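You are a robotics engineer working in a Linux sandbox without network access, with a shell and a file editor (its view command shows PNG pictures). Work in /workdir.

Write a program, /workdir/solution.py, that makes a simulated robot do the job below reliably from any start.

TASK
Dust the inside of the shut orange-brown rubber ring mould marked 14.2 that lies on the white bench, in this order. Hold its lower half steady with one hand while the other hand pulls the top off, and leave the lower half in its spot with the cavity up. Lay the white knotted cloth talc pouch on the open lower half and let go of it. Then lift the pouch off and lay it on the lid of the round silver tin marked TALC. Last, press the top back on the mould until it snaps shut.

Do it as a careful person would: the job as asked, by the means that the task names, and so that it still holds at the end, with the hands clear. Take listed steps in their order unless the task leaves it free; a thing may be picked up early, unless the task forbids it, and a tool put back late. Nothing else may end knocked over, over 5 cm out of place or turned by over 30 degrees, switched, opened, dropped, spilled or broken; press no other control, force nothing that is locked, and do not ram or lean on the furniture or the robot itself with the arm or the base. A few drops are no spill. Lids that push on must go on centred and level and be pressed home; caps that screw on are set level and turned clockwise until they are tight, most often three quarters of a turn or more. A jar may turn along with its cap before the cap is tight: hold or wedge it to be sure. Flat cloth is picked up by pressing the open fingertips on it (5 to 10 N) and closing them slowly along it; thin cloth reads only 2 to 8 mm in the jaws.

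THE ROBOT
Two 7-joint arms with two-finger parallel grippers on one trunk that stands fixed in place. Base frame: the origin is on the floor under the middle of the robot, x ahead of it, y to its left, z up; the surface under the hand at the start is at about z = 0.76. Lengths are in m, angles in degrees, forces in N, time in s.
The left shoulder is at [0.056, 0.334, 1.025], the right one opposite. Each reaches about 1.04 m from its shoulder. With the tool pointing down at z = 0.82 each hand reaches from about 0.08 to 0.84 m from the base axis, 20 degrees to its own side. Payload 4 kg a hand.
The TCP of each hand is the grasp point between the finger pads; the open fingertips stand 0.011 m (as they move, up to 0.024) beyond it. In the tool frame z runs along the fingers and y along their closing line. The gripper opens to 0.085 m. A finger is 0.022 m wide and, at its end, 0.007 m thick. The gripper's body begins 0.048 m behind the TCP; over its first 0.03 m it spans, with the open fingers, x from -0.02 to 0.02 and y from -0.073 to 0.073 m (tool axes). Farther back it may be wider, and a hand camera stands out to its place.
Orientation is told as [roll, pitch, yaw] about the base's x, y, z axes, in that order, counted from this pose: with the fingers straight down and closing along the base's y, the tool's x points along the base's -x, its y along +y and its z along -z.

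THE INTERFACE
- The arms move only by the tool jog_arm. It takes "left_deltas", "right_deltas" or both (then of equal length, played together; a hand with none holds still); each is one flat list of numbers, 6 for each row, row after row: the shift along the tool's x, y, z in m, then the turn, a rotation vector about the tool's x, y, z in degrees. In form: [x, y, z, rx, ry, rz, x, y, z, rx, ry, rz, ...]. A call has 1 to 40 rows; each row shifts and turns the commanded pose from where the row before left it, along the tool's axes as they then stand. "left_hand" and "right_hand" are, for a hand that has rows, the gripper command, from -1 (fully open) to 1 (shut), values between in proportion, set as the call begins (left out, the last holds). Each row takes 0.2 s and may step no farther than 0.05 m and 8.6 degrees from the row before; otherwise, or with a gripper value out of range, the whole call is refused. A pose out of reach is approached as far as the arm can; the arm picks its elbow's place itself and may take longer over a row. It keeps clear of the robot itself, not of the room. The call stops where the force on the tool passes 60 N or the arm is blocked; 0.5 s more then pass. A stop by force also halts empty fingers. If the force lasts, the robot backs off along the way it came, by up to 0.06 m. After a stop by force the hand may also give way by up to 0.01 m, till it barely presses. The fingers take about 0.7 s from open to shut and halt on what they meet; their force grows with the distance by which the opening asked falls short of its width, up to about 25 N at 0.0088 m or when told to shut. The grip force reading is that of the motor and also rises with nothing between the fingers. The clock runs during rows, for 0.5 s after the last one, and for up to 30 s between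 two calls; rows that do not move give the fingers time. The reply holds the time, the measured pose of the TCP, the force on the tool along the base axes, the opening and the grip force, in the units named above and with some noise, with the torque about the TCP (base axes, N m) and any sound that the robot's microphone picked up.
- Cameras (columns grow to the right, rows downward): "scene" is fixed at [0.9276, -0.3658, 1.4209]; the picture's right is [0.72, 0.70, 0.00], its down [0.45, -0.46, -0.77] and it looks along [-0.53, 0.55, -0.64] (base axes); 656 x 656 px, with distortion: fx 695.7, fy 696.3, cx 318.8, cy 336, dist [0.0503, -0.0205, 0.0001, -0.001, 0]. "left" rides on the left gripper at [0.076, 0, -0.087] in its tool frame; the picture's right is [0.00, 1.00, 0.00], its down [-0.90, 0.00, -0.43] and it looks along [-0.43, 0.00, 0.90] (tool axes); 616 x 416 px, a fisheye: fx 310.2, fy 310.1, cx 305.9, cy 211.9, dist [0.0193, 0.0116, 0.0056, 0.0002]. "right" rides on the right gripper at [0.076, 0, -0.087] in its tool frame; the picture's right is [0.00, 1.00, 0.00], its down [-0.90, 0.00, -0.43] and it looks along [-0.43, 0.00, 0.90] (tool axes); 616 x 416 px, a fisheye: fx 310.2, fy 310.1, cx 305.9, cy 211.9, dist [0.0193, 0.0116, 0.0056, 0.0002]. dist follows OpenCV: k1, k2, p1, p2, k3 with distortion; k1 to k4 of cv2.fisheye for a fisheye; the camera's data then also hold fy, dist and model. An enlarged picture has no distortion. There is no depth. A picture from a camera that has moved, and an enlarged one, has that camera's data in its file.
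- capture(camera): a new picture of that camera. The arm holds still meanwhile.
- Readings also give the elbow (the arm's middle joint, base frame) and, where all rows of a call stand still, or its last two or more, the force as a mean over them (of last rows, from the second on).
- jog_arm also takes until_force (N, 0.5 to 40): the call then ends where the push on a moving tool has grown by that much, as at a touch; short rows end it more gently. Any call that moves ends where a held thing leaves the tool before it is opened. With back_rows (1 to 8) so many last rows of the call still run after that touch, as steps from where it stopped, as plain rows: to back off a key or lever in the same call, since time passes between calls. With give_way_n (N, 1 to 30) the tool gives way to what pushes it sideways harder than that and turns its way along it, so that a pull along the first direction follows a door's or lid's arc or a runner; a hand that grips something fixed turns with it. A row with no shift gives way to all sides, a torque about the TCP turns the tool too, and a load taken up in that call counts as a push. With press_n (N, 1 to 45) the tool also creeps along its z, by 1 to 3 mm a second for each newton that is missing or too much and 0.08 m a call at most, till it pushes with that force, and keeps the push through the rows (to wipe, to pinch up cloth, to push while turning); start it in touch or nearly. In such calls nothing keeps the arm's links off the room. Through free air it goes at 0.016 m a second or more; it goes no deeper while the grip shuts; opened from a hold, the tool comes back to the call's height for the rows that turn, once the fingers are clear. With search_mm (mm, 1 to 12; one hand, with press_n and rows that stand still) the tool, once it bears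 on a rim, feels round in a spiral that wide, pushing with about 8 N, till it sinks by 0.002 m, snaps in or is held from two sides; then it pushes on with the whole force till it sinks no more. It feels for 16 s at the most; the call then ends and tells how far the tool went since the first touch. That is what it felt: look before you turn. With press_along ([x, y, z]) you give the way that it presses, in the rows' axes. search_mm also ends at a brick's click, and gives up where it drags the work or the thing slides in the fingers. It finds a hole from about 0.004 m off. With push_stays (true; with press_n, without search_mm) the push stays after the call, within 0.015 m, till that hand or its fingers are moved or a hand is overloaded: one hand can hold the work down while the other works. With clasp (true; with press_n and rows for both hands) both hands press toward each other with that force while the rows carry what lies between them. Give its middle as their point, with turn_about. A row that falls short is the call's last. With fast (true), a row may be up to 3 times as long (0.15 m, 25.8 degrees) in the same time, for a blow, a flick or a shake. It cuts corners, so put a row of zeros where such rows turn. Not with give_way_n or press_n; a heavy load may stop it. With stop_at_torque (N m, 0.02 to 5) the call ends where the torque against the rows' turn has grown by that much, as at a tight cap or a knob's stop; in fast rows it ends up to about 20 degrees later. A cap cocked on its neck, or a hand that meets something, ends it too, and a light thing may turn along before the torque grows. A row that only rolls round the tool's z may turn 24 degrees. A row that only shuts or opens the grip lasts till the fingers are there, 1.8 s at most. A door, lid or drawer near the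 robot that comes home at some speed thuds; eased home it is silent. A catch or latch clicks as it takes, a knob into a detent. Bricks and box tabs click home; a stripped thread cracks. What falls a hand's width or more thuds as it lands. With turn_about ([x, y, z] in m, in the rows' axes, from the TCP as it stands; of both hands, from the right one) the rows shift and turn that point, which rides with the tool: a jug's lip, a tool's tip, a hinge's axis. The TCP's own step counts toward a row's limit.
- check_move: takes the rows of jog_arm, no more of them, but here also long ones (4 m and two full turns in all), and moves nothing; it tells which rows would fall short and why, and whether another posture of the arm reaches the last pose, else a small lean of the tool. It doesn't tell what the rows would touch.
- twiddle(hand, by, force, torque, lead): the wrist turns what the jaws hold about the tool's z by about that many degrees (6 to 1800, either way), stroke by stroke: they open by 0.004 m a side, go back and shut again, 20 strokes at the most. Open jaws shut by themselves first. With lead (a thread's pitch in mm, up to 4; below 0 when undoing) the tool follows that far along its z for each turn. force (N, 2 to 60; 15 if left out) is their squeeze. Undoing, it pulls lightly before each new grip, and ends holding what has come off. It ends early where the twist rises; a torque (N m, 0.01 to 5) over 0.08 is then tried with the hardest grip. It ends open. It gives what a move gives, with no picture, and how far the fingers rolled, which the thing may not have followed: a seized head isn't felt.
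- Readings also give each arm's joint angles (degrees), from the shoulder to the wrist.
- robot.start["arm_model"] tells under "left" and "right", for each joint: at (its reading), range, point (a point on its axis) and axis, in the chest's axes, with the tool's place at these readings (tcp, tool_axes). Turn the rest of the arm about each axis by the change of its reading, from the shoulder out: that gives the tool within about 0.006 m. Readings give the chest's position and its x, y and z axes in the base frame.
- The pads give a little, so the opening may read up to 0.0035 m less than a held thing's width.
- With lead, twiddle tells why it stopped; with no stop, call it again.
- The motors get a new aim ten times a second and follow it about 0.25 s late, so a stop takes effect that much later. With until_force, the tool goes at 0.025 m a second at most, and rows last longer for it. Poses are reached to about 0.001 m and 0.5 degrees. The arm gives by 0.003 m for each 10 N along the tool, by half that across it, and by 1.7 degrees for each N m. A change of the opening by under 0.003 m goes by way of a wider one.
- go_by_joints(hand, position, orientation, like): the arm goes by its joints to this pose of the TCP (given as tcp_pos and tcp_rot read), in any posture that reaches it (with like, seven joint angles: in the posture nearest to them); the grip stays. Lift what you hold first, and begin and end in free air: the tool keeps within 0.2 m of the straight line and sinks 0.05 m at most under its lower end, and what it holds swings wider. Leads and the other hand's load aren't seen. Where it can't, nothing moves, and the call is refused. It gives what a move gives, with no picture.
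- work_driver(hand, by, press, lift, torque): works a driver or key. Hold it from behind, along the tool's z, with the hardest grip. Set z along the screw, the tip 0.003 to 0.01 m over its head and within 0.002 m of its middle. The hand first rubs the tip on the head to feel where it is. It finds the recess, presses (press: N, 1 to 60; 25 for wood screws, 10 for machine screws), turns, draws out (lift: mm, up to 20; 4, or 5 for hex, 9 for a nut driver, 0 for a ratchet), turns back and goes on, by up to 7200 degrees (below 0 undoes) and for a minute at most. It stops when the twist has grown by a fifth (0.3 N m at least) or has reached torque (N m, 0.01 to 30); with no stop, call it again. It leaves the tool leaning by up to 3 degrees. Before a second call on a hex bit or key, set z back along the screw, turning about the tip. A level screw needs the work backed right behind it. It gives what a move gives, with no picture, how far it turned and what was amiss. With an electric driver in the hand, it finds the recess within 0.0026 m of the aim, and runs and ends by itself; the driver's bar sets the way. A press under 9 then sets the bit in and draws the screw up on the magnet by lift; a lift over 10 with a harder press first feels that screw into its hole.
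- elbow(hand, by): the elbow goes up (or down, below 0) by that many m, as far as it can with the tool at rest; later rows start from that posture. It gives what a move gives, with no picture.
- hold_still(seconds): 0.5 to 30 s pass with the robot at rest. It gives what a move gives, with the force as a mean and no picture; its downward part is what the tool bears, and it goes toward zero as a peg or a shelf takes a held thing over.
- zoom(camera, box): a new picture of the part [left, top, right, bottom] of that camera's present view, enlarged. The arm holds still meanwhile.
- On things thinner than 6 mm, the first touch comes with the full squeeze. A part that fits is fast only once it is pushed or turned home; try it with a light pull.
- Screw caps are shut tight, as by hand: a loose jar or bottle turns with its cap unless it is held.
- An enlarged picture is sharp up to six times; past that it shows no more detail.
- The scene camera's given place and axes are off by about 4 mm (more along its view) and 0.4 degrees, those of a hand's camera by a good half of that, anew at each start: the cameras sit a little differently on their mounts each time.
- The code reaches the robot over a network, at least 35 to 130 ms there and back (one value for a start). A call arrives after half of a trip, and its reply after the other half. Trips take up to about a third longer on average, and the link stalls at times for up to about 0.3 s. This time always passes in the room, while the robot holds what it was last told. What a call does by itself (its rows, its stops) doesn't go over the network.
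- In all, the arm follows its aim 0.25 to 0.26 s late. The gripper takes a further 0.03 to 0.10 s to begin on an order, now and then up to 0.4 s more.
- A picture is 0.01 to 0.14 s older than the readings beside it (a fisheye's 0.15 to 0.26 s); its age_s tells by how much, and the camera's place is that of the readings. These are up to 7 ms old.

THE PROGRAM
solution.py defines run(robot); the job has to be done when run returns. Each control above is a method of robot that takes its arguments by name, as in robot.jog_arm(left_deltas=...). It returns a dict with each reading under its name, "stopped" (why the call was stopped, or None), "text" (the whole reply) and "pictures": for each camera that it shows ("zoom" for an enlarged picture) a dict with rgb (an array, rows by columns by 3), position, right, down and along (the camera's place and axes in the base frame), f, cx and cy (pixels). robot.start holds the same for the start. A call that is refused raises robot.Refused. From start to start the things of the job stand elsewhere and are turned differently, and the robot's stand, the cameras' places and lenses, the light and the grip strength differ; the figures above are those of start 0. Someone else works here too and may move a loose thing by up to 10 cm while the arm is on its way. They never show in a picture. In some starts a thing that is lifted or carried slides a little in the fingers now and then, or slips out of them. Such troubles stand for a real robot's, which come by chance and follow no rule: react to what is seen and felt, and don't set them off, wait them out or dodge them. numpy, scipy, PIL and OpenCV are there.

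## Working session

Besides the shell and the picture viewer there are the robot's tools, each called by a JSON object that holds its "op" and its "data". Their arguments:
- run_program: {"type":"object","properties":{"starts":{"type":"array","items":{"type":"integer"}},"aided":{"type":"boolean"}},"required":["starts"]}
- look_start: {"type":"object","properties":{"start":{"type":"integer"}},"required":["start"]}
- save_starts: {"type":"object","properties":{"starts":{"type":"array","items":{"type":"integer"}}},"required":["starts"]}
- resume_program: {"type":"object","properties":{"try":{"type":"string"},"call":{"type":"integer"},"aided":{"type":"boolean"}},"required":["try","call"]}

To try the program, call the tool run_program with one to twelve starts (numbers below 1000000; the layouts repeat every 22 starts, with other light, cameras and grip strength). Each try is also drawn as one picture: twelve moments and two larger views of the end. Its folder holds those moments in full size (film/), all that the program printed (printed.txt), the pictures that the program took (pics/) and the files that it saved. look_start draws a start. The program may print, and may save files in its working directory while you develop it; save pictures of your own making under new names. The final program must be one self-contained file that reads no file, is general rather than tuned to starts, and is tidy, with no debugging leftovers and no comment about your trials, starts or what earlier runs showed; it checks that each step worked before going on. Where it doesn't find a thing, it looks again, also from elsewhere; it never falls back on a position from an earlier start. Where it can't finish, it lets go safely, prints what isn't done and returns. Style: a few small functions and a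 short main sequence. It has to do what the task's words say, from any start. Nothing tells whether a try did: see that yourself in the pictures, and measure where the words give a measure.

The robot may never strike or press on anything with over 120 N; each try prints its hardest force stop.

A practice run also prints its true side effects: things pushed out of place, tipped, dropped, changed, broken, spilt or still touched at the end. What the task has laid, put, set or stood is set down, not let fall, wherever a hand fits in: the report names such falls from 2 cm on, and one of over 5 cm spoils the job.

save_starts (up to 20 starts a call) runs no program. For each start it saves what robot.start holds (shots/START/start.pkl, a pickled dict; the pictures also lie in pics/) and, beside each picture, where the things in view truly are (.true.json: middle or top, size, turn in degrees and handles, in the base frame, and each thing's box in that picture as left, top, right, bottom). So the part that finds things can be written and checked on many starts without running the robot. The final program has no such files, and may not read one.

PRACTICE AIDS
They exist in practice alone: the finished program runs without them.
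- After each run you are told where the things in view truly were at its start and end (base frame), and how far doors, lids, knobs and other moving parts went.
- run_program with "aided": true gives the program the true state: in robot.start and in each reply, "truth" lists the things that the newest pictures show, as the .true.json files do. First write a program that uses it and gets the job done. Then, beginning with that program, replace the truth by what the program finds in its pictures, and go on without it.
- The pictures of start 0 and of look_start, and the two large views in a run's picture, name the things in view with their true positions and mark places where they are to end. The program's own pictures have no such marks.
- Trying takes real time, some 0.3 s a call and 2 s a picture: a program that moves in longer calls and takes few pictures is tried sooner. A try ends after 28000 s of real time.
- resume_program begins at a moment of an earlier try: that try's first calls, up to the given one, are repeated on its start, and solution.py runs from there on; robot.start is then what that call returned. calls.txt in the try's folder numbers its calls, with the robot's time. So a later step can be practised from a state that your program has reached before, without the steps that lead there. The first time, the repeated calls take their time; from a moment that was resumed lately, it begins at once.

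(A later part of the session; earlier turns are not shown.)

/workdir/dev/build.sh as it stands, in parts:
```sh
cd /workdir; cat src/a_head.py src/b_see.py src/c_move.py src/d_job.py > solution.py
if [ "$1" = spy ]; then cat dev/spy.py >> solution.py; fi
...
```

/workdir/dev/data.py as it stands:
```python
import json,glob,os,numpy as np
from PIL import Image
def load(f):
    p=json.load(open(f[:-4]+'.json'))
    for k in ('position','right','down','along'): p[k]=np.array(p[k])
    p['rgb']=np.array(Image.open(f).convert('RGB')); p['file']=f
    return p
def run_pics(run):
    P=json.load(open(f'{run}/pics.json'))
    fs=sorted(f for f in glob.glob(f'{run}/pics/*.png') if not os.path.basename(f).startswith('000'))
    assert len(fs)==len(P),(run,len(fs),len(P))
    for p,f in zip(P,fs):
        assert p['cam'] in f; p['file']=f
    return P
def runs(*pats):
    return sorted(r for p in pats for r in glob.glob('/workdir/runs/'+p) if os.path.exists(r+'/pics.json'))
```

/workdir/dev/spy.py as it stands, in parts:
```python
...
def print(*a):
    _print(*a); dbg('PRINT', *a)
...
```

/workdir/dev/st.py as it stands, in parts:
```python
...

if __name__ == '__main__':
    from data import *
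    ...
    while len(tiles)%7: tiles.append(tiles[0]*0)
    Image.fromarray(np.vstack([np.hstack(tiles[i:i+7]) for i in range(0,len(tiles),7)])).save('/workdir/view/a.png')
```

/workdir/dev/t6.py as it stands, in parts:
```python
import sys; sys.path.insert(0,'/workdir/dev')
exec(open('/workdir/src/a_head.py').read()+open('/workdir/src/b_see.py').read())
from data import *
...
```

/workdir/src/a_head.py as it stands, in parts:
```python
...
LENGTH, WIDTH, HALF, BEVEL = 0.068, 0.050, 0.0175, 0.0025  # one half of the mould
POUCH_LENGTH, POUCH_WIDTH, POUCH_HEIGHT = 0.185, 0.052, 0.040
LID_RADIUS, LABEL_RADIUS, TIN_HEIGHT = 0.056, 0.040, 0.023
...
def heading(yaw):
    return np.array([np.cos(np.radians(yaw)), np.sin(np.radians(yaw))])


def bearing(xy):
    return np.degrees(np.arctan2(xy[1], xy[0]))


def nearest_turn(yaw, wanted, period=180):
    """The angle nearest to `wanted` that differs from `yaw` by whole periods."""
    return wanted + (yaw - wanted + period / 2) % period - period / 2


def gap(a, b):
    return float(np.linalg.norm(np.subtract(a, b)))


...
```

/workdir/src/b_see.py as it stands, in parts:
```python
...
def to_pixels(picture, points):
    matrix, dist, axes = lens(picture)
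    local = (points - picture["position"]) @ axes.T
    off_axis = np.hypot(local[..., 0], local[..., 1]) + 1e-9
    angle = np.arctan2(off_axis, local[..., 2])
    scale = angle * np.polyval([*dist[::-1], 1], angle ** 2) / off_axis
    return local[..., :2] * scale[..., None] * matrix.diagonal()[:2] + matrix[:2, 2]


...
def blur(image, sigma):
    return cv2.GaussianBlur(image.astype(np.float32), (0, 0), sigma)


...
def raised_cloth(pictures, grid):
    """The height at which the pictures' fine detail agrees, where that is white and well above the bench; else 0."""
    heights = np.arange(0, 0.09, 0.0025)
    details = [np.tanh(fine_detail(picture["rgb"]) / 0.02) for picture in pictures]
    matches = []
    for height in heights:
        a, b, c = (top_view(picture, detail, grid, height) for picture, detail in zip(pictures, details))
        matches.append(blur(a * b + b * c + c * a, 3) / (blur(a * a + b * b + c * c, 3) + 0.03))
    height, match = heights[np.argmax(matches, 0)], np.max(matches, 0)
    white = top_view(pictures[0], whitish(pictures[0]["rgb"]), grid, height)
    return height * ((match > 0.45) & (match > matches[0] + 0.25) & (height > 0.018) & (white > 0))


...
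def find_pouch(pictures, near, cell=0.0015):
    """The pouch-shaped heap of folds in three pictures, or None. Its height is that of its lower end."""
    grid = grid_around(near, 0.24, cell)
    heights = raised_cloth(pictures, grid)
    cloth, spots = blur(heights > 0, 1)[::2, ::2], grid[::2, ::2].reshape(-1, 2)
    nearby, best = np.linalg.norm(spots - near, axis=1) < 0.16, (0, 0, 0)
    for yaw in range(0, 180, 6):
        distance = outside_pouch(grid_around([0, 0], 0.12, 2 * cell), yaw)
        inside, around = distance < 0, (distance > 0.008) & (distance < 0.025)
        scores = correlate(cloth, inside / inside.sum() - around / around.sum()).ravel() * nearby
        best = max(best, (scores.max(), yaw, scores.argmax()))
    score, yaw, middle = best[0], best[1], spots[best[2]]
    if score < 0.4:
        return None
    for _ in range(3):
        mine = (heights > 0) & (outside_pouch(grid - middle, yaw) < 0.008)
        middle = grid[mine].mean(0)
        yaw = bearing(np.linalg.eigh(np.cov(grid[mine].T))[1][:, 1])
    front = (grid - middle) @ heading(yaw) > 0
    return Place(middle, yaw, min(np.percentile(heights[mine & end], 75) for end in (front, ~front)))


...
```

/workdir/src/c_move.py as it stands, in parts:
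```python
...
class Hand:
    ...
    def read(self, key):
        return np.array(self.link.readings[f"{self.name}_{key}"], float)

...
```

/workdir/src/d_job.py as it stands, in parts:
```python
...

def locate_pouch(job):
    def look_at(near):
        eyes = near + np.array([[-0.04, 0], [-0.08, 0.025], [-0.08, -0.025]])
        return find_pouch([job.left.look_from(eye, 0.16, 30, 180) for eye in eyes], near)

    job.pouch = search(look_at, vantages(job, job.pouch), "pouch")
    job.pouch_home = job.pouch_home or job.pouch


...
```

```bash
cd /workdir && python3 - <<'E'
s=open('src/b_see.py').read()
s=s.replace("""        matches.append(blur(a * b + b * c + c * a, 3) / (blur(a * a + b * b + c * c, 3) + 0.03))
""","""        weakest = np.min([blur(a * b, 3), blur(b * c, 3), blur(c * a, 3)], 0)
        matches.append(3 * weakest / (blur(a * a + b * b + c * c, 3) + 0.03))
""").replace("(match > 0.45) & (match > matches[0] + 0.25)","(match > 0.4) & (match > matches[0] + 0.25)")
open('src/b_see.py','w').write(s)
E
cat > dev/t7.py <<'E'
import sys; sys.path.insert(0,'/workdir/dev')
exec(open('/workdir/src/a_head.py').read()+open('/workdir/src/b_see.py').read().replace("    if score < 0.4:","    D.update(score=score,heights=heights,m0=middle)\n    if score < 0.1:"))
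from data import *
from multiprocessing import Pool
cv2.setNumThreads(1)
D={}
def one(job):
    r,tri=job
    pics=[load(p['file']) for p in tri]; near=pics[0]['position'][:2]+[0.04,0]
    T=tri[-1]['truth']['pouch']; c=np.array(T['centre'])
    cc=np.array(T['corners'])[:,:2]; cc-=cc.mean(0); v=np.linalg.svd(cc)[2][0]; ty=bearing(v)
    p=find_pouch(pics,near); off=gap(near,c[:2])
    s=f"{r[-11:]} n{tri[0]['n']:3d} off {1000*off:3.0f} score {D['score']:.2f} "
    if p:
        e=p.xy-c[:2]; s+=f"along {1000*e@heading(ty):4.0f} across {1000*e@heading(ty+90):4.0f} yaw {nearest_turn(p.yaw-ty,0):4.0f} h {1000*p.height:.1f} rel {1000*(p.height-(c[2]-0.778)):.1f}"
    h=D['heights']; im=cv2.applyColorMap(np.uint8(h/0.09*255),cv2.COLORMAP_JET)[...,::-1]*(h>0)[...,None]
    return s,cv2.resize(np.uint8(im[::-1,::-1]),(170,170),interpolation=cv2.INTER_AREA),off,D['score'],(None if not p else (1000*e@heading(ty),1000*e@heading(ty+90),nearest_turn(p.yaw-ty,0),1000*(p.height-(c[2]-0.778))))
if __name__=='__main__':
    jobs=[]
    for r in runs(*sys.argv[2:]):
        P=[p for p in run_pics(r) if p['cam']=='left' and 'locate_pouch' in p['why']]
        i=0
        while i+2<len(P):
            if P[i+2]['n']-P[i]['n']==4: jobs.append((r,P[i:i+3])); i+=3
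            else: i+=1
    res=Pool(4).map(one,jobs)
    if sys.argv[1]=='all':
        for x in res: print(x[0])
    else:
        for x in res:
            if x[4] is None or (x[2]<0.14 and (x[3]<0.5 or abs(x[4][0])>12 or abs(x[4][1])>8 or abs(x[4][2])>10)) or (x[2]>0.2 and x[3]>0.25 and abs(x[4][1])>30): print(x[0])
        E=np.array([x[4] for x in res if x[2]<0.045 and x[4]]); print(len(E),'mean',E.mean(0).round(1),'sd',E.std(0).round(1),'max',np.abs(E-E.mean(0)).max(0).round(1),'min score',min(x[3] for x in res if x[2]<0.045))
    tiles=[x[1] for x in res][:48]
    while len(tiles)%8: tiles.append(tiles[0]*0)
    Image.fromarray(np.vstack([np.hstack(tiles[i:i+8]) for i in range(0,len(tiles),8)])).save('/workdir/view/a.png')
E
nproc; python3 dev/t7.py all '012_*' '013_*'
```

```text
2
/012_start0 n  7 off 139 score 0.74 along  -27 across    1 yaw    7 h 35.0 rel 35.0
/012_start0 n 13 off  18 score 0.82 along   -4 across   -1 yaw   -0 h 35.0 rel 35.0
/012_start0 n 27 off  26 score 0.14 along   -4 across   67 yaw   14 h 30.0 rel 16.0
/012_start0 n 43 off  24 score 0.66 along    2 across    2 yaw   -7 h 57.5 rel 43.5
/012_start0 n 58 off  16 score 0.82 along    3 across   -1 yaw    1 h 37.5 rel 35.5
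/012_start0 n 70 off   8 score 0.84 along    2 across   -1 yaw    2 h 35.0 rel 33.0
/012_start0 n 83 off  46 score 0.79 along   -0 across   -4 yaw    4 h 35.0 rel 35.0
/012_start0 n 89 off   5 score 0.84 along    4 across   -3 yaw    8 h 35.0 rel 35.0
/012_start1 n  7 off 265 score 0.23 along  -81 across  416 yaw   32 h 27.5 rel 27.5
/012_start1 n 13 off 396 score 0.17 along -212 across  141 yaw   59 h 25.0 rel 25.0
/012_start1 n 19 off 122 score 0.68 along   11 across   -3 yaw    7 h 35.0 rel 35.0
/012_start1 n 25 off  12 score 0.81 along   -0 across   -5 yaw    2 h 35.0 rel 35.0
/012_start1 n 39 off   7 score 0.70 along    1 across   -3 yaw    6 h 66.2 rel 34.2
/012_start1 n 53 off   4 score 0.58 along    2 across   -4 yaw    9 h 67.5 rel 35.5
/012_start1 n 67 off   4 score 0.64 along   12 across  -12 yaw    2 h 65.0 rel 42.0
/013_start0 n 43 off 140 score 0.77 along  -22 across    2 yaw   10 h 35.0 rel 35.0
/013_start0 n 49 off  19 score 0.82 along   -6 across   -2 yaw    1 h 35.0 rel 35.0
/013_start0 n 63 off   4 score 0.78 along    7 across   -3 yaw    7 h 52.5 rel 36.5
/013_start0 n 77 off   9 score 0.81 along    1 across   -1 yaw    2 h 50.0 rel 34.0
/013_start0 n 91 off   2 score 0.77 along    4 across   -6 yaw    3 h 55.0 rel 32.0
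/013_start1 n 46 off 266 score 0.15 along   -6 across   66 yaw    5 h 30.0 rel 30.0
/013_start1 n 52 off 339 score 0.10 
/013_start1 n 58 off 126 score 0.69 along    8 across   -2 yaw    3 h 32.5 rel 32.5
/013_start1 n 64 off   9 score 0.82 along   -1 across   -4 yaw    4 h 35.0 rel 35.0
/013_start1 n 78 off   4 score 0.70 along    5 across   -1 yaw    6 h 50.0 rel 34.0
/013_start1 n 86 off   5 score 0.74 along    3 across   -2 yaw    6 h 47.5 rel 31.5
/013_start1 n100 off   3 score 0.80 along    2 across   -2 yaw    4 h 47.5 rel 31.5
/013_start1 n108 off   3 score 0.77 along    6 across   -1 yaw    3 h 52.5 rel 36.5
/013_start1 n122 off   5 score 0.57 along   14 across   -6 yaw    6 h 52.5 rel 36.5
/013_start1 n136 off  13 score 0.81 along    7 across   -1 yaw    5 h 47.5 rel 31.5
/013_start1 n150 off   9 score 0.75 along    9 across   -7 yaw    5 h 55.0 rel 32.0
```

View /workdir/view/a.png

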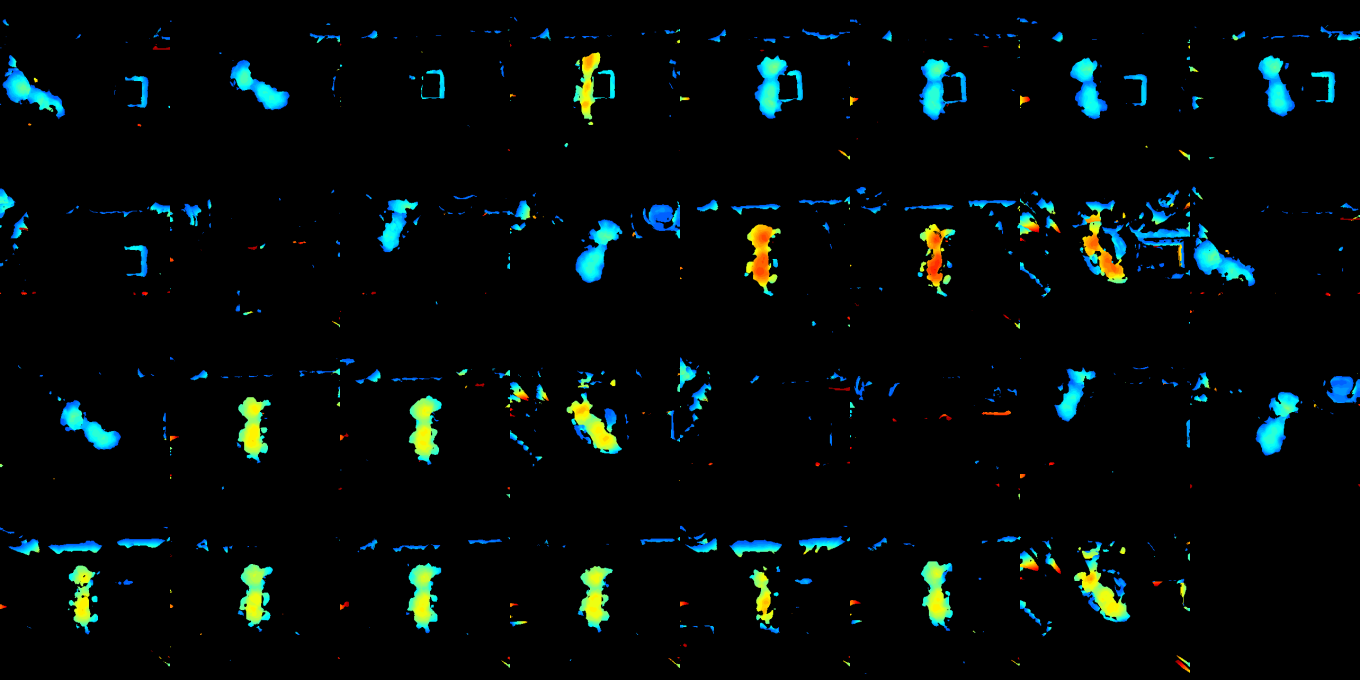

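```bash
cd /workdir; cat src/a_head.py src/b_see.py
```

```text
"""Dust the ring mould: open it, lay the talc pouch on it, put the pouch on the tin, shut it.

The right hand steadies the lower half while the left pulls the top off and lays it aside.
The left hand carries the pouch, and the right hand presses the top back on.
Lengths are in m and angles in degrees; places are in the base frame, heights count from the bench.
"""
import re
from collections import namedtuple
from contextlib import suppress

import cv2
import numpy as np
from scipy.optimize import least_squares
from scipy.spatial.transform import Rotation

BENCH = 0.76
LENGTH, WIDTH, HALF, BEVEL = 0.068, 0.050, 0.0175, 0.0025  # one half of the mould
POUCH_LENGTH, POUCH_WIDTH, POUCH_HEIGHT = 0.185, 0.052, 0.040
LID_RADIUS, LABEL_RADIUS, TIN_HEIGHT = 0.056, 0.040, 0.023
OPEN, FINGER_WIDTH = 0.085, 0.022
CAMERA = np.array([0.076, 0.0, -0.087])  # in the tool's axes
REACH, CLEAR = 0.9, 0.13  # how far out the hands work, and a height at which they pass over everything
UP = np.array([0.0, 0.0, 1.0])

# A thing's middle, the heading of its long side, the height of its upper face and its tilt.
Place = namedtuple("Place", "xy yaw height tilt", defaults=(0.0,))


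class Mishap(Exception):
    """A step went wrong in a way that a fresh look and another try may mend."""


def check(condition, problem):
    if not condition:
        raise Mishap(problem)


def heading(yaw):
    return np.array([np.cos(np.radians(yaw)), np.sin(np.radians(yaw))])


def bearing(xy):
    return np.degrees(np.arctan2(xy[1], xy[0]))


def nearest_turn(yaw, wanted, period=180):
    """The angle nearest to `wanted` that differs from `yaw` by whole periods."""
    return wanted + (yaw - wanted + period / 2) % period - period / 2


def gap(a, b):
    return float(np.linalg.norm(np.subtract(a, b)))


def above(xy, height):
    return np.append(xy, BENCH + height)


# ---------------------------------------------------------------- seeing

def lens(picture):
    matrix = np.array([[picture["f"], 0, picture["cx"]], [0, picture["fy"], picture["cy"]], [0, 0, 1.0]])
    return matrix, np.array(picture["dist"], float), np.array([picture[key] for key in ("right", "down", "along")])


def to_pixels(picture, points):
    matrix, dist, axes = lens(picture)
    local = (points - picture["position"]) @ axes.T
    off_axis = np.hypot(local[..., 0], local[..., 1]) + 1e-9
    angle = np.arctan2(off_axis, local[..., 2])
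    scale = angle * np.polyval([*dist[::-1], 1], angle ** 2) / off_axis
    return local[..., :2] * scale[..., None] * matrix.diagonal()[:2] + matrix[:2, 2]


def to_rays(picture, pixels):
    matrix, dist, axes = lens(picture)
    flat = cv2.fisheye.undistortPoints(pixels[:, None].astype(float), matrix, dist)[:, 0]
    return np.column_stack([flat, np.ones(len(flat))]) @ axes


def on_plane(picture, rays, height):
    eye = picture["position"]
    return eye[:2] + rays[:, :2] * (BENCH + height - eye[2]) / np.minimum(rays[:, 2:], -1e-3)


def grid_around(middle, half, cell):
    steps = cell * np.arange(-round(half / cell), round(half / cell) + 1)
    return np.dstack(np.meshgrid(middle[0] + steps, middle[1] + steps, indexing="ij"))


def top_view(picture, image, grid, height):
    """What `image` shows at the grid's places, were they at that height."""
    pixels = to_pixels(picture, np.dstack([grid, np.full(grid.shape[:2], BENCH + height)]))
    return cv2.remap(image, pixels.astype(np.float32), None, cv2.INTER_LINEAR)


def blur(image, sigma):
    return cv2.GaussianBlur(image.astype(np.float32), (0, 0), sigma)


def correlate(image, pattern):
    return cv2.filter2D(image, -1, pattern, borderType=cv2.BORDER_CONSTANT)


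def orange(rgb):
    red, green, blue = cv2.split(blur(rgb, 0.7))
    total = red + green + blue + 12
    warmth = (red - blue) / total
    white = np.median(warmth[total >= np.percentile(total, 70)])
    hue = (green - blue) / np.maximum(red - blue, 1)
    return np.uint8((warmth > white + 0.09) & (hue > 0.08) & (hue < 0.62) & (total > 60))


def black(rgb):
    value = blur(rgb.max(2), 1)
    return cv2.morphologyEx(np.uint8(value < 0.27 * np.percentile(value, 75)), cv2.MORPH_OPEN, np.ones((5, 5)))


def orange_rims(picture):
    """For each orange patch in reach, the rays to its rim, save where a finger or the frame cuts it."""
    mask = cv2.morphologyEx(orange(picture["rgb"]), cv2.MORPH_OPEN, np.ones((3, 3)))
    hidden = cv2.dilate(black(picture["rgb"]) & (1 - mask), np.ones((7, 7)))
    hidden[:2], hidden[-2:], hidden[:, :2], hidden[:, -2:] = 1, 1, 1, 1
    for contour in cv2.findContours(mask, cv2.RETR_EXTERNAL, cv2.CHAIN_APPROX_NONE)[0]:
        pixels = contour[:, 0][hidden[contour[:, 0, 1], contour[:, 0, 0]] == 0]
        if cv2.contourArea(contour) > 500 and len(pixels) > 60:
            rays = to_rays(picture, pixels)
            rim = on_plane(picture, rays, HALF)
            if np.linalg.norm(rim, axis=1).max() < REACH and 0.04 < np.ptp(rim, axis=0).max() < 0.2:
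                yield rays


CORNERS = np.array(list(np.ndindex(2, 2, 2))) * 2 - 1
ROUNDING = np.array([step / np.linalg.norm(step) for step in np.ndindex(3, 3, 3) if any(step)])


def outside(picture, rays, block, thickness):
    """How far each ray passes outside the outline of a bevelled block."""
    shape = CORNERS[:, None] * (np.array([LENGTH, WIDTH, thickness]) / 2 - BEVEL + BEVEL * ROUNDING)
    turn = Rotation.from_euler("xz", [block.tilt, block.yaw], degrees=True)
    points = turn.apply(shape.reshape(-1, 3)) + above(block.xy, block.height - thickness / 2)
    flat = on_plane(picture, points - picture["position"], HALF)
    hull = flat[cv2.convexHull(np.float32(flat), returnPoints=False)[:, 0]]
    sides = np.roll(hull, -1, 0) - hull
    normals = sides[:, ::-1] * [1, -1] / np.linalg.norm(sides, axis=1, keepdims=True)
    return (on_plane(picture, rays, HALF) @ normals.T - (hull * normals).sum(1)).max(1)


def fit_block(picture, rays, height, thickness, free=3):
    """The block whose outline follows the rays, and its misfit. `free` 4 fits its height too, 5 its tilt."""
    rim = on_plane(picture, rays, height - thickness / 2)
    middle = (rim.min(0) + rim.max(0)) / 2

    def block(values):
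        x, y, yaw, lift, tilt = np.pad(values, (0, 5 - free))
        return Place(middle + [x / 1000, y / 1000], yaw, height + lift / 1000, tilt)

    fits = [least_squares(lambda values: 1000 * outside(picture, rays, block(values), thickness),
                          [0, 0, yaw, 0, 0][:free], loss="soft_l1", f_scale=0.4, max_nfev=30) for yaw in (-50, 10, 70)]
    best = min(fits, key=lambda fit: fit.cost)
    return block(best.x), np.abs(best.fun).mean() / 1000


def fine_detail(rgb):
    grey = np.log(rgb.mean(2) + 10)
    return blur(grey, 1) - blur(grey, 2.2)


def cavity_detail(picture, half):
    """How much sharp detail the middle of a half shows: the cavity has it, the plain top has not."""
    return top_view(picture, fine_detail(picture["rgb"]), grid_around(half.xy, 0.012, 0.0005), HALF).std()


def find_halves(picture, last_lower=None):
    """The lower half and the top, each None if unseen. Under a displaced top the lower half is where it was."""
    lower = top = heap = None
    for rays in sorted(orange_rims(picture), key=len):
        stack, stack_misfit = fit_block(picture, rays, 2 * HALF, 2 * HALF)
        half, half_misfit = fit_block(picture, rays, HALF, HALF)
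        if stack_misfit < min(half_misfit, 0.0008) and cavity_detail(picture, stack) < 0.025:
            lower, top = stack._replace(height=HALF), stack
        elif half_misfit < 0.001 and cavity_detail(picture, half) > 0.025:
            lower = half
        elif half_misfit < 0.001:
            top = half
        elif last_lower and gap(half.xy, last_lower.xy) < 0.06:
            heap = rays[outside(picture, rays, last_lower, HALF) > 0.002]
    if lower is None and top is None and heap is not None and len(heap) > 40:
        fits = [fit_block(picture, heap, height, HALF) for height in (HALF, 1.5 * HALF, 2 * HALF)]
        return last_lower, min(fits, key=lambda fit: fit[1])[0]
    return lower, top


def whitish(rgb):
    colour = blur(rgb, 1.5) + 10
    bright = colour.sum(2)
    colour /= bright[..., None]
    white = np.median(colour[bright >= np.percentile(bright, 60)], axis=0)
    return np.uint8((bright > 0.18 * np.percentile(bright, 85)) & (np.abs(colour - white).sum(2) < 0.14))


def raised_cloth(pictures, grid):
    """The height at which the pictures' fine detail agrees, where that is white and well above the bench; else 0."""
    heights = np.arange(0, 0.09, 0.0025)
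    details = [np.tanh(fine_detail(picture["rgb"]) / 0.02) for picture in pictures]
    matches = []
    for height in heights:
        a, b, c = (top_view(picture, detail, grid, height) for picture, detail in zip(pictures, details))
        weakest = np.min([blur(a * b, 3), blur(b * c, 3), blur(c * a, 3)], 0)
        matches.append(3 * weakest / (blur(a * a + b * b + c * c, 3) + 0.03))
    height, match = heights[np.argmax(matches, 0)], np.max(matches, 0)
    white = top_view(pictures[0], whitish(pictures[0]["rgb"]), grid, height)
    return height * ((match > 0.4) & (match > matches[0] + 0.25) & (height > 0.018) & (white > 0))


def outside_pouch(offsets, yaw):
    along = np.maximum(np.abs(offsets @ heading(yaw)) - (POUCH_LENGTH - POUCH_WIDTH) / 2, 0)
    return np.hypot(along, offsets @ heading(yaw + 90)) - POUCH_WIDTH / 2


def find_pouch(pictures, near, cell=0.0015):
    """The pouch-shaped heap of folds in three pictures, or None. Its height is that of its lower end."""
    grid = grid_around(near, 0.24, cell)
    heights = raised_cloth(pictures, grid)
    cloth, spots = blur(heights > 0, 1)[::2, ::2], grid[::2, ::2].reshape(-1, 2)
    nearby, best = np.linalg.norm(spots - near, axis=1) < 0.16, (0, 0, 0)
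    for yaw in range(0, 180, 6):
        distance = outside_pouch(grid_around([0, 0], 0.12, 2 * cell), yaw)
        inside, around = distance < 0, (distance > 0.008) & (distance < 0.025)
        scores = correlate(cloth, inside / inside.sum() - around / around.sum()).ravel() * nearby
        best = max(best, (scores.max(), yaw, scores.argmax()))
    score, yaw, middle = best[0], best[1], spots[best[2]]
    if score < 0.4:
        return None
    for _ in range(3):
        mine = (heights > 0) & (outside_pouch(grid - middle, yaw) < 0.008)
        middle = grid[mine].mean(0)
        yaw = bearing(np.linalg.eigh(np.cov(grid[mine].T))[1][:, 1])
    front = (grid - middle) @ heading(yaw) > 0
    return Place(middle, yaw, min(np.percentile(heights[mine & end], 75) for end in (front, ~front)))


def find_tin(picture, near, cell=0.0015):
    """Where edges run round both the lid's rim and its label, or None."""
    grid = grid_around(near, 0.24, cell)
    slopes = [np.gradient(np.log(blur(plane, 1) + 10)) for plane in cv2.split(top_view(picture, picture["rgb"], grid, TIN_HEIGHT))]
    edges = sum((along_x + 1j * along_y) ** 2 for along_x, along_y in slopes)
    edges /= np.abs(edges) + 0.0002
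    x, y = cv2.split(grid_around([0, 0], LID_RADIUS + 0.006, cell))
    scores = []
    for radius in (LID_RADIUS, LABEL_RADIUS):
        ring = np.exp(-((np.hypot(x, y) - radius) / 0.002) ** 2)
        ring = ring / ring.sum() * np.exp(2j * np.arctan2(y, x))
        scores.append(correlate(edges.real, ring.real) + correlate(edges.imag, ring.imag))
    score = (np.minimum(*scores) + np.mean(scores, 0)) / 2
    if score.max() > 0.58:
        return Place(grid.reshape(-1, 2)[score.argmax()], 0, TIN_HEIGHT)
```

```bash
cd /workdir; cat src/c_move.py src/d_job.py; cat dev/spy.py dev/build.sh dev/log.sh
```

```text
# ---------------------------------------------------------------- moving

def tool_axes(pitch, yaw, roll=0.0):
    return Rotation.from_euler("xyz", [roll, pitch, yaw], degrees=True).as_matrix() @ np.diag([-1.0, 1.0, -1.0])


def tip_reach(width):
    """How far the fingertips stand beyond the TCP: they advance on an arc as they shut."""
    return 0.057 * np.sqrt(1 - (width / 0.114 - 0.094) ** 2) - 0.0323


def grip_point(xy, lowest, pitch, yaw, width):
    """The TCP that has the fingertips over `xy` at this opening, their lowest corner at the height `lowest`."""
    tips = above(xy, lowest + FINGER_WIDTH / 2 * abs(np.sin(np.radians(pitch))))
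    return tips - tool_axes(pitch, yaw)[:, 2] * tip_reach(width)


class Link:
    """Passes calls to the robot; keeps the newest readings and what the mould's catch last sounded like."""

    def __init__(self, robot):
        self.robot, self.readings, self.shut = robot, dict(robot.start), True

    def call(self, control, **arguments):
        reply = getattr(self.robot, control)(**arguments)
        self.readings.update(reply)
        for sound in re.findall(r"\b(snap|pop)\b", " ".join(re.findall(r"heard:.*", reply["text"]))):
            self.shut = sound == "snap"
        return reply


class Hand:
    """One arm with its gripper and camera. Its yaw counts on past 180, so the wrist turns the way it can."""

    def __init__(self, link, name):
        self.link, self.name = link, name
        _, self.pitch, self.yaw = self.read("tcp_rot")
        self.camera_shift = np.zeros(3)

    def read(self, key):
        return np.array(self.link.readings[f"{self.name}_{key}"], float)

    @property
    def position(self):
        return self.read("tcp_pos")

    @property
    def axes(self):
        roll, pitch, yaw = self.read("tcp_rot")
        return tool_axes(pitch, yaw, roll)

    @property
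    def width(self):
        return float(self.read("gripper_width"))

    def jog(self, rows, **options):
        """Plays rows; returns why they were stopped, if they were."""
        for first in range(0, len(rows), 40):
            options[f"{self.name}_deltas"] = np.ravel(rows[first:first + 40]).tolist()
            stopped = self.link.call("jog_arm", **options)["stopped"]
            if stopped:
                return stopped

    def move(self, position, pitch=None, yaw=None, step=0.035):
        """Goes in a straight line through free air, `step` to a row."""
        pitch, yaw = (self.pitch if pitch is None else pitch), (self.yaw if yaw is None else yaw)
        shift, axes, rows = position - self.position, self.axes, []
        legs = int(abs(yaw - self.yaw) // 150) + 1
        for leg_pitch, leg_yaw in np.linspace([self.pitch, self.yaw], [pitch, yaw], legs + 1)[1:]:
            turn = Rotation.from_matrix(axes.T @ tool_axes(leg_pitch, leg_yaw)).as_rotvec(degrees=True)
            count = int(max(np.linalg.norm(shift) / legs / step, np.linalg.norm(turn) / 8)) + 1
            for _ in range(count):
                rows.append([*(axes.T @ shift / legs / count), *(turn / count)])
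                axes = axes @ Rotation.from_rotvec(turn / count, degrees=True).as_matrix()
        stopped = self.jog(rows + [[0] * 6])
        _, self.pitch, reached = self.read("tcp_rot")
        self.yaw = nearest_turn(reached, (self.yaw + yaw) / 2, 360)
        check(not stopped, f"the {self.name} hand was {stopped}")
        check(gap(self.position, position) < 0.012, f"the {self.name} hand fell short of its aim")
        self.pitch, self.yaw = pitch, yaw

    def settle(self, position, pitch=None, yaw=None, step=0.02, within=0.0007):
        """Moves, then works off what is left of the error."""
        for _ in range(5):
            self.move(position, pitch, yaw, step)
            if gap(self.position, position) < within:
                break

    def shift(self, by, step=0.02, **options):
        count = int(np.linalg.norm(by) / step) + 1
        return self.jog([[*(self.axes.T @ by / count), 0, 0, 0]] * count, **options)

    def touch_down(self, depth):
        """Sinks until it meets something; tells whether it did."""
        return bool(self.shift(-depth * UP, 0.002, until_force=3))

    def creep(self, position):
        """Covers the last stretch to a grip slowly, and stops at any touch."""
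        check(not self.shift(position - self.position, 0.004, until_force=4), f"the {self.name} hand met something")

    def grip(self, *widths):
        for width in widths:
            self.jog([[0] * 6], **{f"{self.name}_hand": float(np.clip(1 - 2 * width / OPEN, -1, 1))})

    def holds(self, thinnest, thickest):
        return thinnest < self.width < thickest and self.read("finger_force") > 3

    def rise(self, height):
        if self.position[2] < BENCH + height - 0.005:
            self.move(above(self.position[:2], height))

    def let_go(self):
        """Sets down what it holds, opens, backs off along its fingers and rises."""
        if self.holds(0.003, OPEN):
            self.touch_down(max(self.position[2] - BENCH - 0.015, 0.001))
        self.grip(OPEN)
        if self.position[2] < BENCH + 0.09:
            self.shift(0.005 * UP - 0.04 * self.axes[:, 2])
            self.rise(CLEAR)

    def look(self):
        picture = self.link.call("capture", camera=self.name)["pictures"][self.name]
        return {**picture, "position": picture["position"] + self.axes @ self.camera_shift}

    def look_from(self, xy, height, pitch, yaw):
        """A picture with the TCP at that height and the camera straight over `xy`."""
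        self.rise(min(height, CLEAR))
        self.move(above(xy - (tool_axes(pitch, yaw) @ CAMERA)[:2], height), pitch, yaw)
        return self.look()


# ---------------------------------------------------------------- finding the things

class Job:
    """The two hands, and where the things were last seen."""

    def __init__(self, robot):
        self.link = Link(robot)
        self.left, self.right = Hand(self.link, "left"), Hand(self.link, "right")
        self.lower = self.top = self.pouch = self.tin = self.pouch_home = None

    def side(self):
        """The direction across the mould, toward the robot's left."""
        return heading(self.lower.yaw + 90)

    def park(self, hand):
        """Takes a hand up and out to its own side of the mould, where it is not in the other's way."""
        outward = 1 if hand is self.left else -1
        if outward * (hand.position[1] - self.lower.xy[1]) < 0.28:
            hand.rise(CLEAR)
            pitch, yaw, out = (30, 180, 0.3) if hand is self.left else (0, -90, 0.42)
            hand.move(above(self.lower.xy + [-0.07, outward * out], 0.2), pitch, yaw)


def search(look_at, places, name):
    """Looks at one place after another, and follows a find until it is seen from close by."""
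    for near in places:
        for _ in range(3):
            found = look_at(near)
            if not found:
                break
            if gap(found.xy, near) < 0.04:
                return found
            near = found.xy
    raise Mishap(f"the {name} was not found")


def locate_mould(job):
    """Finds both halves from above with the right hand."""
    def look_at(near):
        for height, offset in ((0.14, 0.02), (0.26, 0.0)):
            lower, top = find_halves(job.right.look_from(near + [0, offset], height, 0, -90), job.lower)
            if lower and top:
                job.top = top._replace(yaw=nearest_turn(top.yaw, job.top.yaw if job.top else 0))
                return lower._replace(yaw=nearest_turn(lower.yaw, job.lower.yaw if job.lower else 0))

    if job.lower:
        job.park(job.left)
    middle = job.lower.xy if job.lower else job.right.position[:2]
    job.lower = search(look_at, middle + np.array([[0, 0], [0, 0.1], [0.1, 0], [0, -0.1]]), "mould")


def vantages(job, last):
    """Where a thing was last seen, then places spread over the bench to the left of and beyond the mould."""
    spread = job.lower.xy + np.array([[0.02, 0.13], [0.02, 0.3], [0.14, 0.16], [0.12, 0.0], [0.0, -0.05]])
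    return [last.xy, *spread] if last else spread


def locate_pouch(job):
    def look_at(near):
        eyes = near + np.array([[-0.04, 0], [-0.08, 0.025], [-0.08, -0.025]])
        return find_pouch([job.left.look_from(eye, 0.16, 30, 180) for eye in eyes], near)

    job.pouch = search(look_at, vantages(job, job.pouch), "pouch")
    job.pouch_home = job.pouch_home or job.pouch


def locate_tin(job):
    def look_at(near):
        return find_tin(job.left.look_from(near - [0.08, 0], 0.16, 35, 180), near)

    job.tin = search(look_at, vantages(job, job.tin), "tin")


def measure_shut_mould(job):
    """Sees the mould from two opposite sides: the mean is its place, the rest the camera's own error."""
    right, seen = job.right, []
    for yaw in (0, -180):
        picture = right.look_from(job.lower.xy - 0.03 * heading(yaw), 0.105, 0, yaw)
        fits = [fit_block(picture, rays, 2 * HALF, 2 * HALF, free=4) for rays in orange_rims(picture)]
        seen += [block for block, misfit in fits if misfit < 0.001 and gap(block.xy, job.lower.xy) < 0.015]
    check(len(seen) == 2, "the mould is no longer where it was")
    middle = (seen[0].xy + seen[1].xy) / 2
    right.camera_shift += right.axes.T @ (above(middle, 2 * HALF) - above(seen[1].xy, seen[1].height))
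    job.lower = Place(middle, nearest_turn(seen[1].yaw, job.lower.yaw), HALF)
    job.top = job.lower._replace(height=2 * HALF)


def over_block(block, xy, yaw, half_span, half_depth):
    """Whether a strip round `xy`, `half_span` to either side along `yaw`, passes over one half of the mould."""
    strip = [xy + span * heading(yaw) + depth * heading(yaw + 90) - block.xy
             for span in np.linspace(-half_span, half_span, 9) for depth in np.linspace(-half_depth, half_depth, 5)]
    local = np.abs(strip @ np.transpose([heading(block.yaw), heading(block.yaw + 90)]))
    return (local < [LENGTH / 2, WIDTH / 2]).all(1).any()


# ---------------------------------------------------------------- the mould

def holds_half(hand):
    return hand.holds(LENGTH - 0.005, LENGTH + 0.003)


def lay_top_aside(job, hand):
    """Carries the top, held just clear of the lower half, low to the right of it and sets it down."""
    held = hand.position[:2] - job.top.xy
    height = hand.position[2] - BENCH
    hand.move(above(job.lower.xy - 0.065 * job.side() + held, height), step=0.015)
    hand.move(above(job.lower.xy - 0.11 * job.side() + held, height - 0.01), step=0.015)
    hand.let_go()


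def pull_top_off(job):
    """The right hand grips the lower half's ends from the side, the left the top's from above, and pulls."""
    left, right = job.left, job.right
    measure_shut_mould(job)
    middle, yaw, side = job.lower.xy, job.lower.yaw, np.append(job.side(), 0)
    hold = grip_point(middle - 0.0215 * job.side(), 0.001, 60, yaw - 90, LENGTH)
    pull = grip_point(middle + 0.002 * job.side(), HALF + 0.003, -18, yaw + 270, LENGTH)
    right.move(hold - 0.05 * side + 0.05 * UP, 60, yaw - 90)
    left.move(pull + 0.06 * side + 0.12 * UP, -18, yaw + 270)
    right.move(hold - 0.03 * side + 0.006 * UP)
    left.move(pull + 0.012 * side + 0.04 * UP)
    right.creep(hold + 0.002 * UP)
    left.creep(pull)
    _, top = find_halves(right.look())
    check(top and gap(top.xy, middle) < 0.004, "the mould is no longer where it was")
    right.settle(hold)
    left.settle(pull)
    left.grip(LENGTH + 0.003, LENGTH - 0.002, 0)
    right.grip(LENGTH + 0.003, LENGTH - 0.003)
    check(holds_half(left) and holds_half(right), "the hands missed the mould")
    left.shift(0.014 * UP, 0.002)
    left.shift(0.008 * UP, 0.004)
    check(holds_half(left) and holds_half(right), "the top did not come off")
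    right.let_go()
    job.park(right)
    left.move(pull + 0.011 * UP)
    lay_top_aside(job, left)


def grip_top(job, lowest):
    """The right hand takes the top by its ends, from above."""
    right, yaw = job.right, job.top.yaw - 90
    grip = grip_point(job.top.xy, lowest, 0, yaw, LENGTH)
    right.move(grip + 0.04 * UP, 0, yaw)
    right.creep(grip + 0.002 * UP)
    right.settle(grip)
    right.grip(LENGTH + 0.003, LENGTH - 0.002, 0)
    check(holds_half(right), "the hand missed the top")


def top_overlaps(job):
    return over_block(job.lower, job.top.xy, job.top.yaw, LENGTH / 2 + 0.004, WIDTH / 2 + 0.004)


def open_mould(job):
    """Gets the top off the lower half, whether it is shut or just rests on it, and onto the bench beside it."""
    locate_mould(job)
    if not top_overlaps(job):
        return
    if gap(job.top.xy, job.lower.xy) < 0.003:
        pull_top_off(job)
    else:
        on_lower = over_block(job.lower, job.top.xy, job.top.yaw, OPEN / 2 + 0.01, FINGER_WIDTH / 2 + 0.003)
        grip_top(job, HALF + 0.004 if on_lower else 0.004)
        job.right.shift((0.016 if on_lower else 0.03) * UP, 0.004)
        lay_top_aside(job, job.right)
    locate_mould(job)
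    check(not top_overlaps(job), "the top still rests on the lower half")


def aim_top(job):
    """Sees the held top and the lower half in one picture; gives the TCP's place and yaw that align them."""
    right = job.right
    picture = right.look()
    rims = sorted(orange_rims(picture), key=lambda rays: gap(on_plane(picture, rays, 2 * HALF).mean(0), right.position[:2]))
    check(holds_half(right) and len(rims) > 1, "the two halves are not both in view")
    top, top_misfit = fit_block(picture, rims[0], right.position[2] - BENCH - 0.007, HALF, free=5)
    lower, lower_misfit = fit_block(picture, rims[1], HALF, HALF)
    check(top_misfit < 0.0015 and abs(top.tilt) < 6, "the top is askew in the fingers")
    check(lower_misfit < 0.001 and gap(lower.xy, job.lower.xy) < 0.01, "the lower half is no longer where it was")
    turn = nearest_turn(lower.yaw - top.yaw, 0)
    offset = right.position[:2] - top.xy
    return lower.xy + gap(offset, 0) * heading(bearing(offset) + turn), nearest_turn(right.read("tcp_rot")[2], right.yaw, 360) + turn


def shut_mould(job):
    right = job.right
    open_mould(job)
    grip_top(job, 0.004)
    seated = right.position[2] - BENCH + HALF
    right.shift((HALF + 0.013) * UP)
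    for _ in range(3):
        right.move(above(job.lower.xy - 0.065 * job.side(), seated + 0.013), 0, job.lower.yaw - 90, step=0.015)
        xy, yaw = aim_top(job)
        right.move(above(xy, seated + 0.013), 0, yaw, step=0.015)
        right.settle(above(xy, seated + 0.008))
        check(right.touch_down(0.018) and holds_half(right), "the top did not meet the lower half")
        right.jog([[0] * 6] * 6, press_n=14)
        if job.link.shut:
            break
        right.shift(0.012 * UP, 0.004)
    check(job.link.shut, "the top did not snap on")
    right.grip(OPEN)
    locate_mould(job)
    check(job.link.shut and gap(job.top.xy, job.lower.xy) < 0.003, "the mould did not stay shut")


# ---------------------------------------------------------------- the pouch

def carry_pouch(job, goal, goal_yaw):
    """Pinches the pouch in the middle, carries it low and sets it down at `goal`."""
    left = job.left
    locate_pouch(job)
    pouch = job.pouch
    yaw = nearest_turn(pouch.yaw, bearing(pouch.xy))
    lean = np.interp(gap(pouch.xy, 0), [0.5, 0.7], [30, 42])
    support = max(pouch.height - POUCH_HEIGHT - 0.003, 0)
    floor = support
    if any(over_block(half, pouch.xy, yaw + 90, OPEN / 2 + 0.007, FINGER_WIDTH / 2) for half in (job.lower, job.top)):
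        floor = max(floor, HALF)
    if job.tin and gap(job.tin.xy, pouch.xy) < LID_RADIUS + OPEN / 2:
        floor = max(floor, TIN_HEIGHT)
    grip = grip_point(pouch.xy + 0.024 * np.sin(np.radians(lean)) * heading(yaw), floor + 0.004, lean, 180 + yaw, 0.012)
    left.move(grip + 0.06 * UP - 0.03 * np.append(heading(yaw), 0), lean, 180 + yaw)
    left.creep(grip)
    left.grip(0)
    check(left.holds(0.004, 0.045), "the hand missed the pouch")
    height = grip[2] - BENCH - support + 0.04
    left.move(above(grip[:2], height), step=0.015)
    left.move(above(goal + (grip[:2] - pouch.xy) @ heading(yaw) * heading(goal_yaw), height), lean, 180 + goal_yaw, step=0.02)
    job.pouch = Place(goal, goal_yaw, POUCH_HEIGHT)
    check(left.holds(0.004, 0.045), "the pouch slipped out")
    left.touch_down(0.042)
    left.grip(OPEN)
    left.rise(CLEAR)


def lay_pouch_on(job, target, yaw):
    carry_pouch(job, target.xy, yaw)
    locate_pouch(job)
    level = job.pouch.height > POUCH_HEIGHT + 0.6 * target.height
    check(level and gap(job.pouch.xy, target.xy) < 0.02, "the pouch does not lie squarely on it")


def dust_mould(job):
    job.park(job.right)
    lay_pouch_on(job, job.lower, job.lower.yaw)


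def put_pouch_on_tin(job):
    locate_tin(job)
    lay_pouch_on(job, job.tin, bearing(job.tin.xy - job.lower.xy))


# ---------------------------------------------------------------- the job

def attempt(job, step, tries=6):
    """Does a step; after a mishap both hands let go and it begins afresh."""
    for _ in range(tries):
        try:
            step(job)
            return True
        except (Mishap, job.link.robot.Refused) as problem:
            print(f"{step.__name__}: {problem}")
        for hand in (job.left, job.right):
            with suppress(Mishap, job.link.robot.Refused):
                hand.let_go()
    return False


def run(robot):
    job = Job(robot)
    steps = {"pull the top off": open_mould, "lay the pouch on the lower half": dust_mould,
             "lay the pouch on the tin": put_pouch_on_tin, "press the top back on": shut_mould}
    for done, step in enumerate(steps.values()):
        if not attempt(job, step):
            print("Not done:", "; ".join(list(steps)[done:]))
            return
    print("Done.")


# ======== dev only
import json as _json
_LOG = open('log.txt', 'w')
def dbg(*a):
    _LOG.write(' '.join(str(x) for x in a) + '\n'); _LOG.flush()
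_NAMES = {'ring mould': 'low', 'mould top': 'top', 'talc pouch': 'pouch', 'talc tin lid': 'tin'}
class Spy:
    def __init__(s, r):
        s.r = r; s.start = r.start; s.Refused = r.Refused; s.T = {}; s.n = 0; s.last = {}; s.pics = []
        s.note(r.start)
    def note(s, rep):
        out = ''
        for t in rep.get('truth', []):
            k = _NAMES.get(t['name'])
            if k and not (k in ('low','top') and t['centre'][0] > 0.74 and t['centre'][1] > 0.4):
                s.T[k] = t
                v = t['centre'] + [t.get('yaw', 0), t.get('tilt', 0)]
                if k not in s.last or np.abs((np.array(v) - s.last[k]) * [1000, 1000, 1000, 1, 1]).max() > 1.5:
                    s.last[k] = v; out += f' {k}={v}'
        return out
    def __getattr__(s, name):
        def call(**k):
            import sys
            rep = getattr(s.r, name)(**k); s.n += 1
            f = sys._getframe(1); chain = []
            while f: chain.append(f.f_code.co_name); f = f.f_back
            chain = [c for c in chain[1:] if c not in ('jog', 'call', '<listcomp>', '<genexpr>', 'look_at', 'search', 'attempt', 'look_from')][:3]
            line = f'{s.n} {"<".join(chain)}'
            for h in ('left', 'right'):
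                if h + '_deltas' in k:
                    line += f' t{rep["time"]} {h[0].upper()} {rep[h+"_tcp_pos"]} {rep[h+"_tcp_rot"]} F{rep[h+"_contact_force"]} w{rep[h+"_gripper_width"]} g{rep[h+"_finger_force"]}'
            ex = [l for l in rep['text'].split('\n') if not l.startswith(('time', 'left_', 'right_', 'chest', 'left joints', 'right joints'))] if name == 'jog_arm' or 'heard' in rep['text'] else []
            ex = [l for l in ex if not l.startswith('stops so far')]
            ex = ['TOUCH' if 'as much as was asked' in l else l for l in ex]
            dbg(line, ex or '', s.note(rep))
            if name in ('capture', 'zoom'):
                s.pics.append({'n': s.n, 'cam': k['camera'], 'why': chain, 'truth': dict(s.T), 'tag': getattr(Spy, 'tag', '')}); _json.dump(s.pics, open('pics.json', 'w'))
            return rep
        return call
def _wrap(name):
    f = globals()[name]
    def g(*a, **k):
        r = f(*a, **k)
        def fmt(x):
            if isinstance(x, Place): return f'({x.xy[0]:.4f} {x.xy[1]:.4f} yaw {x.yaw:.1f} h {x.height:.4f} t {x.tilt:.1f})'
            if isinstance(x, tuple): return ' '.join(fmt(y) for y in x)
            return str(x)
        dbg('   >', name, fmt(r))
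        return r
    globals()[name] = g
for _n in ('find_halves', 'find_pouch', 'find_tin', 'aim_top'): _wrap(_n)
_print = print
def print(*a):
    _print(*a); dbg('PRINT', *a)
_run = run
def run(robot):
    global SPY
    SPY = Spy(robot)
    _run(SPY)
cd /workdir; cat src/a_head.py src/b_see.py src/c_move.py src/d_job.py > solution.py
if [ "$1" = spy ]; then cat dev/spy.py >> solution.py; fi
python3 -m pyflakes solution.py 2>/dev/null; python3 -c "import ast;ast.parse(open('solution.py').read())"; wc -l solution.py
# usage: log.sh run from to [width]
awk -v a=$2 -v b=$3 '{ if ($1+0>0) n=$1+0; if (n>=a && n<=b) print }' /workdir/runs/$1/log.txt | grep -v -E '^[0-9]+ look<[a-z_<]* *$' | sed -E -e 's/; the commanded pose is now the measured one//' -e 's/\(1 is at the shoulder\)//' -e 's/<[a-z_]+ t/ t/' | cut -c1-${4:-190}
```

```bash
cd /workdir; python3 - <<'E'
import re
p='src/a_head.py'; s=open(p).read()
s=s.replace("0.185, 0.052, 0.040","0.185, 0.052, 0.034"); open(p,'w').write(s)
p='src/d_job.py'; s=open(p).read()
s=s.replace("    support = max(pouch.height - POUCH_HEIGHT - 0.003, 0)\n","    support = min((0, HALF, TIN_HEIGHT), key=lambda height: abs(pouch.height - POUCH_HEIGHT - height))\n")
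s=s.replace("POUCH_HEIGHT + 0.6 * target.height","POUCH_HEIGHT + 0.5 * target.height")
open(p,'w').write(s)
E
bash dev/build.sh spy; ls runs
```

```text
730 solution.py
003_start2
004_start2
005_start2
006_start2
007_start2
008_start2
009_start2
010_start1
010_start4
011_start1
011_start11
011_start14
011_start15
011_start18
011_start19
011_start7
011_start9
012_start0
012_start1
013_start0
013_start1
```

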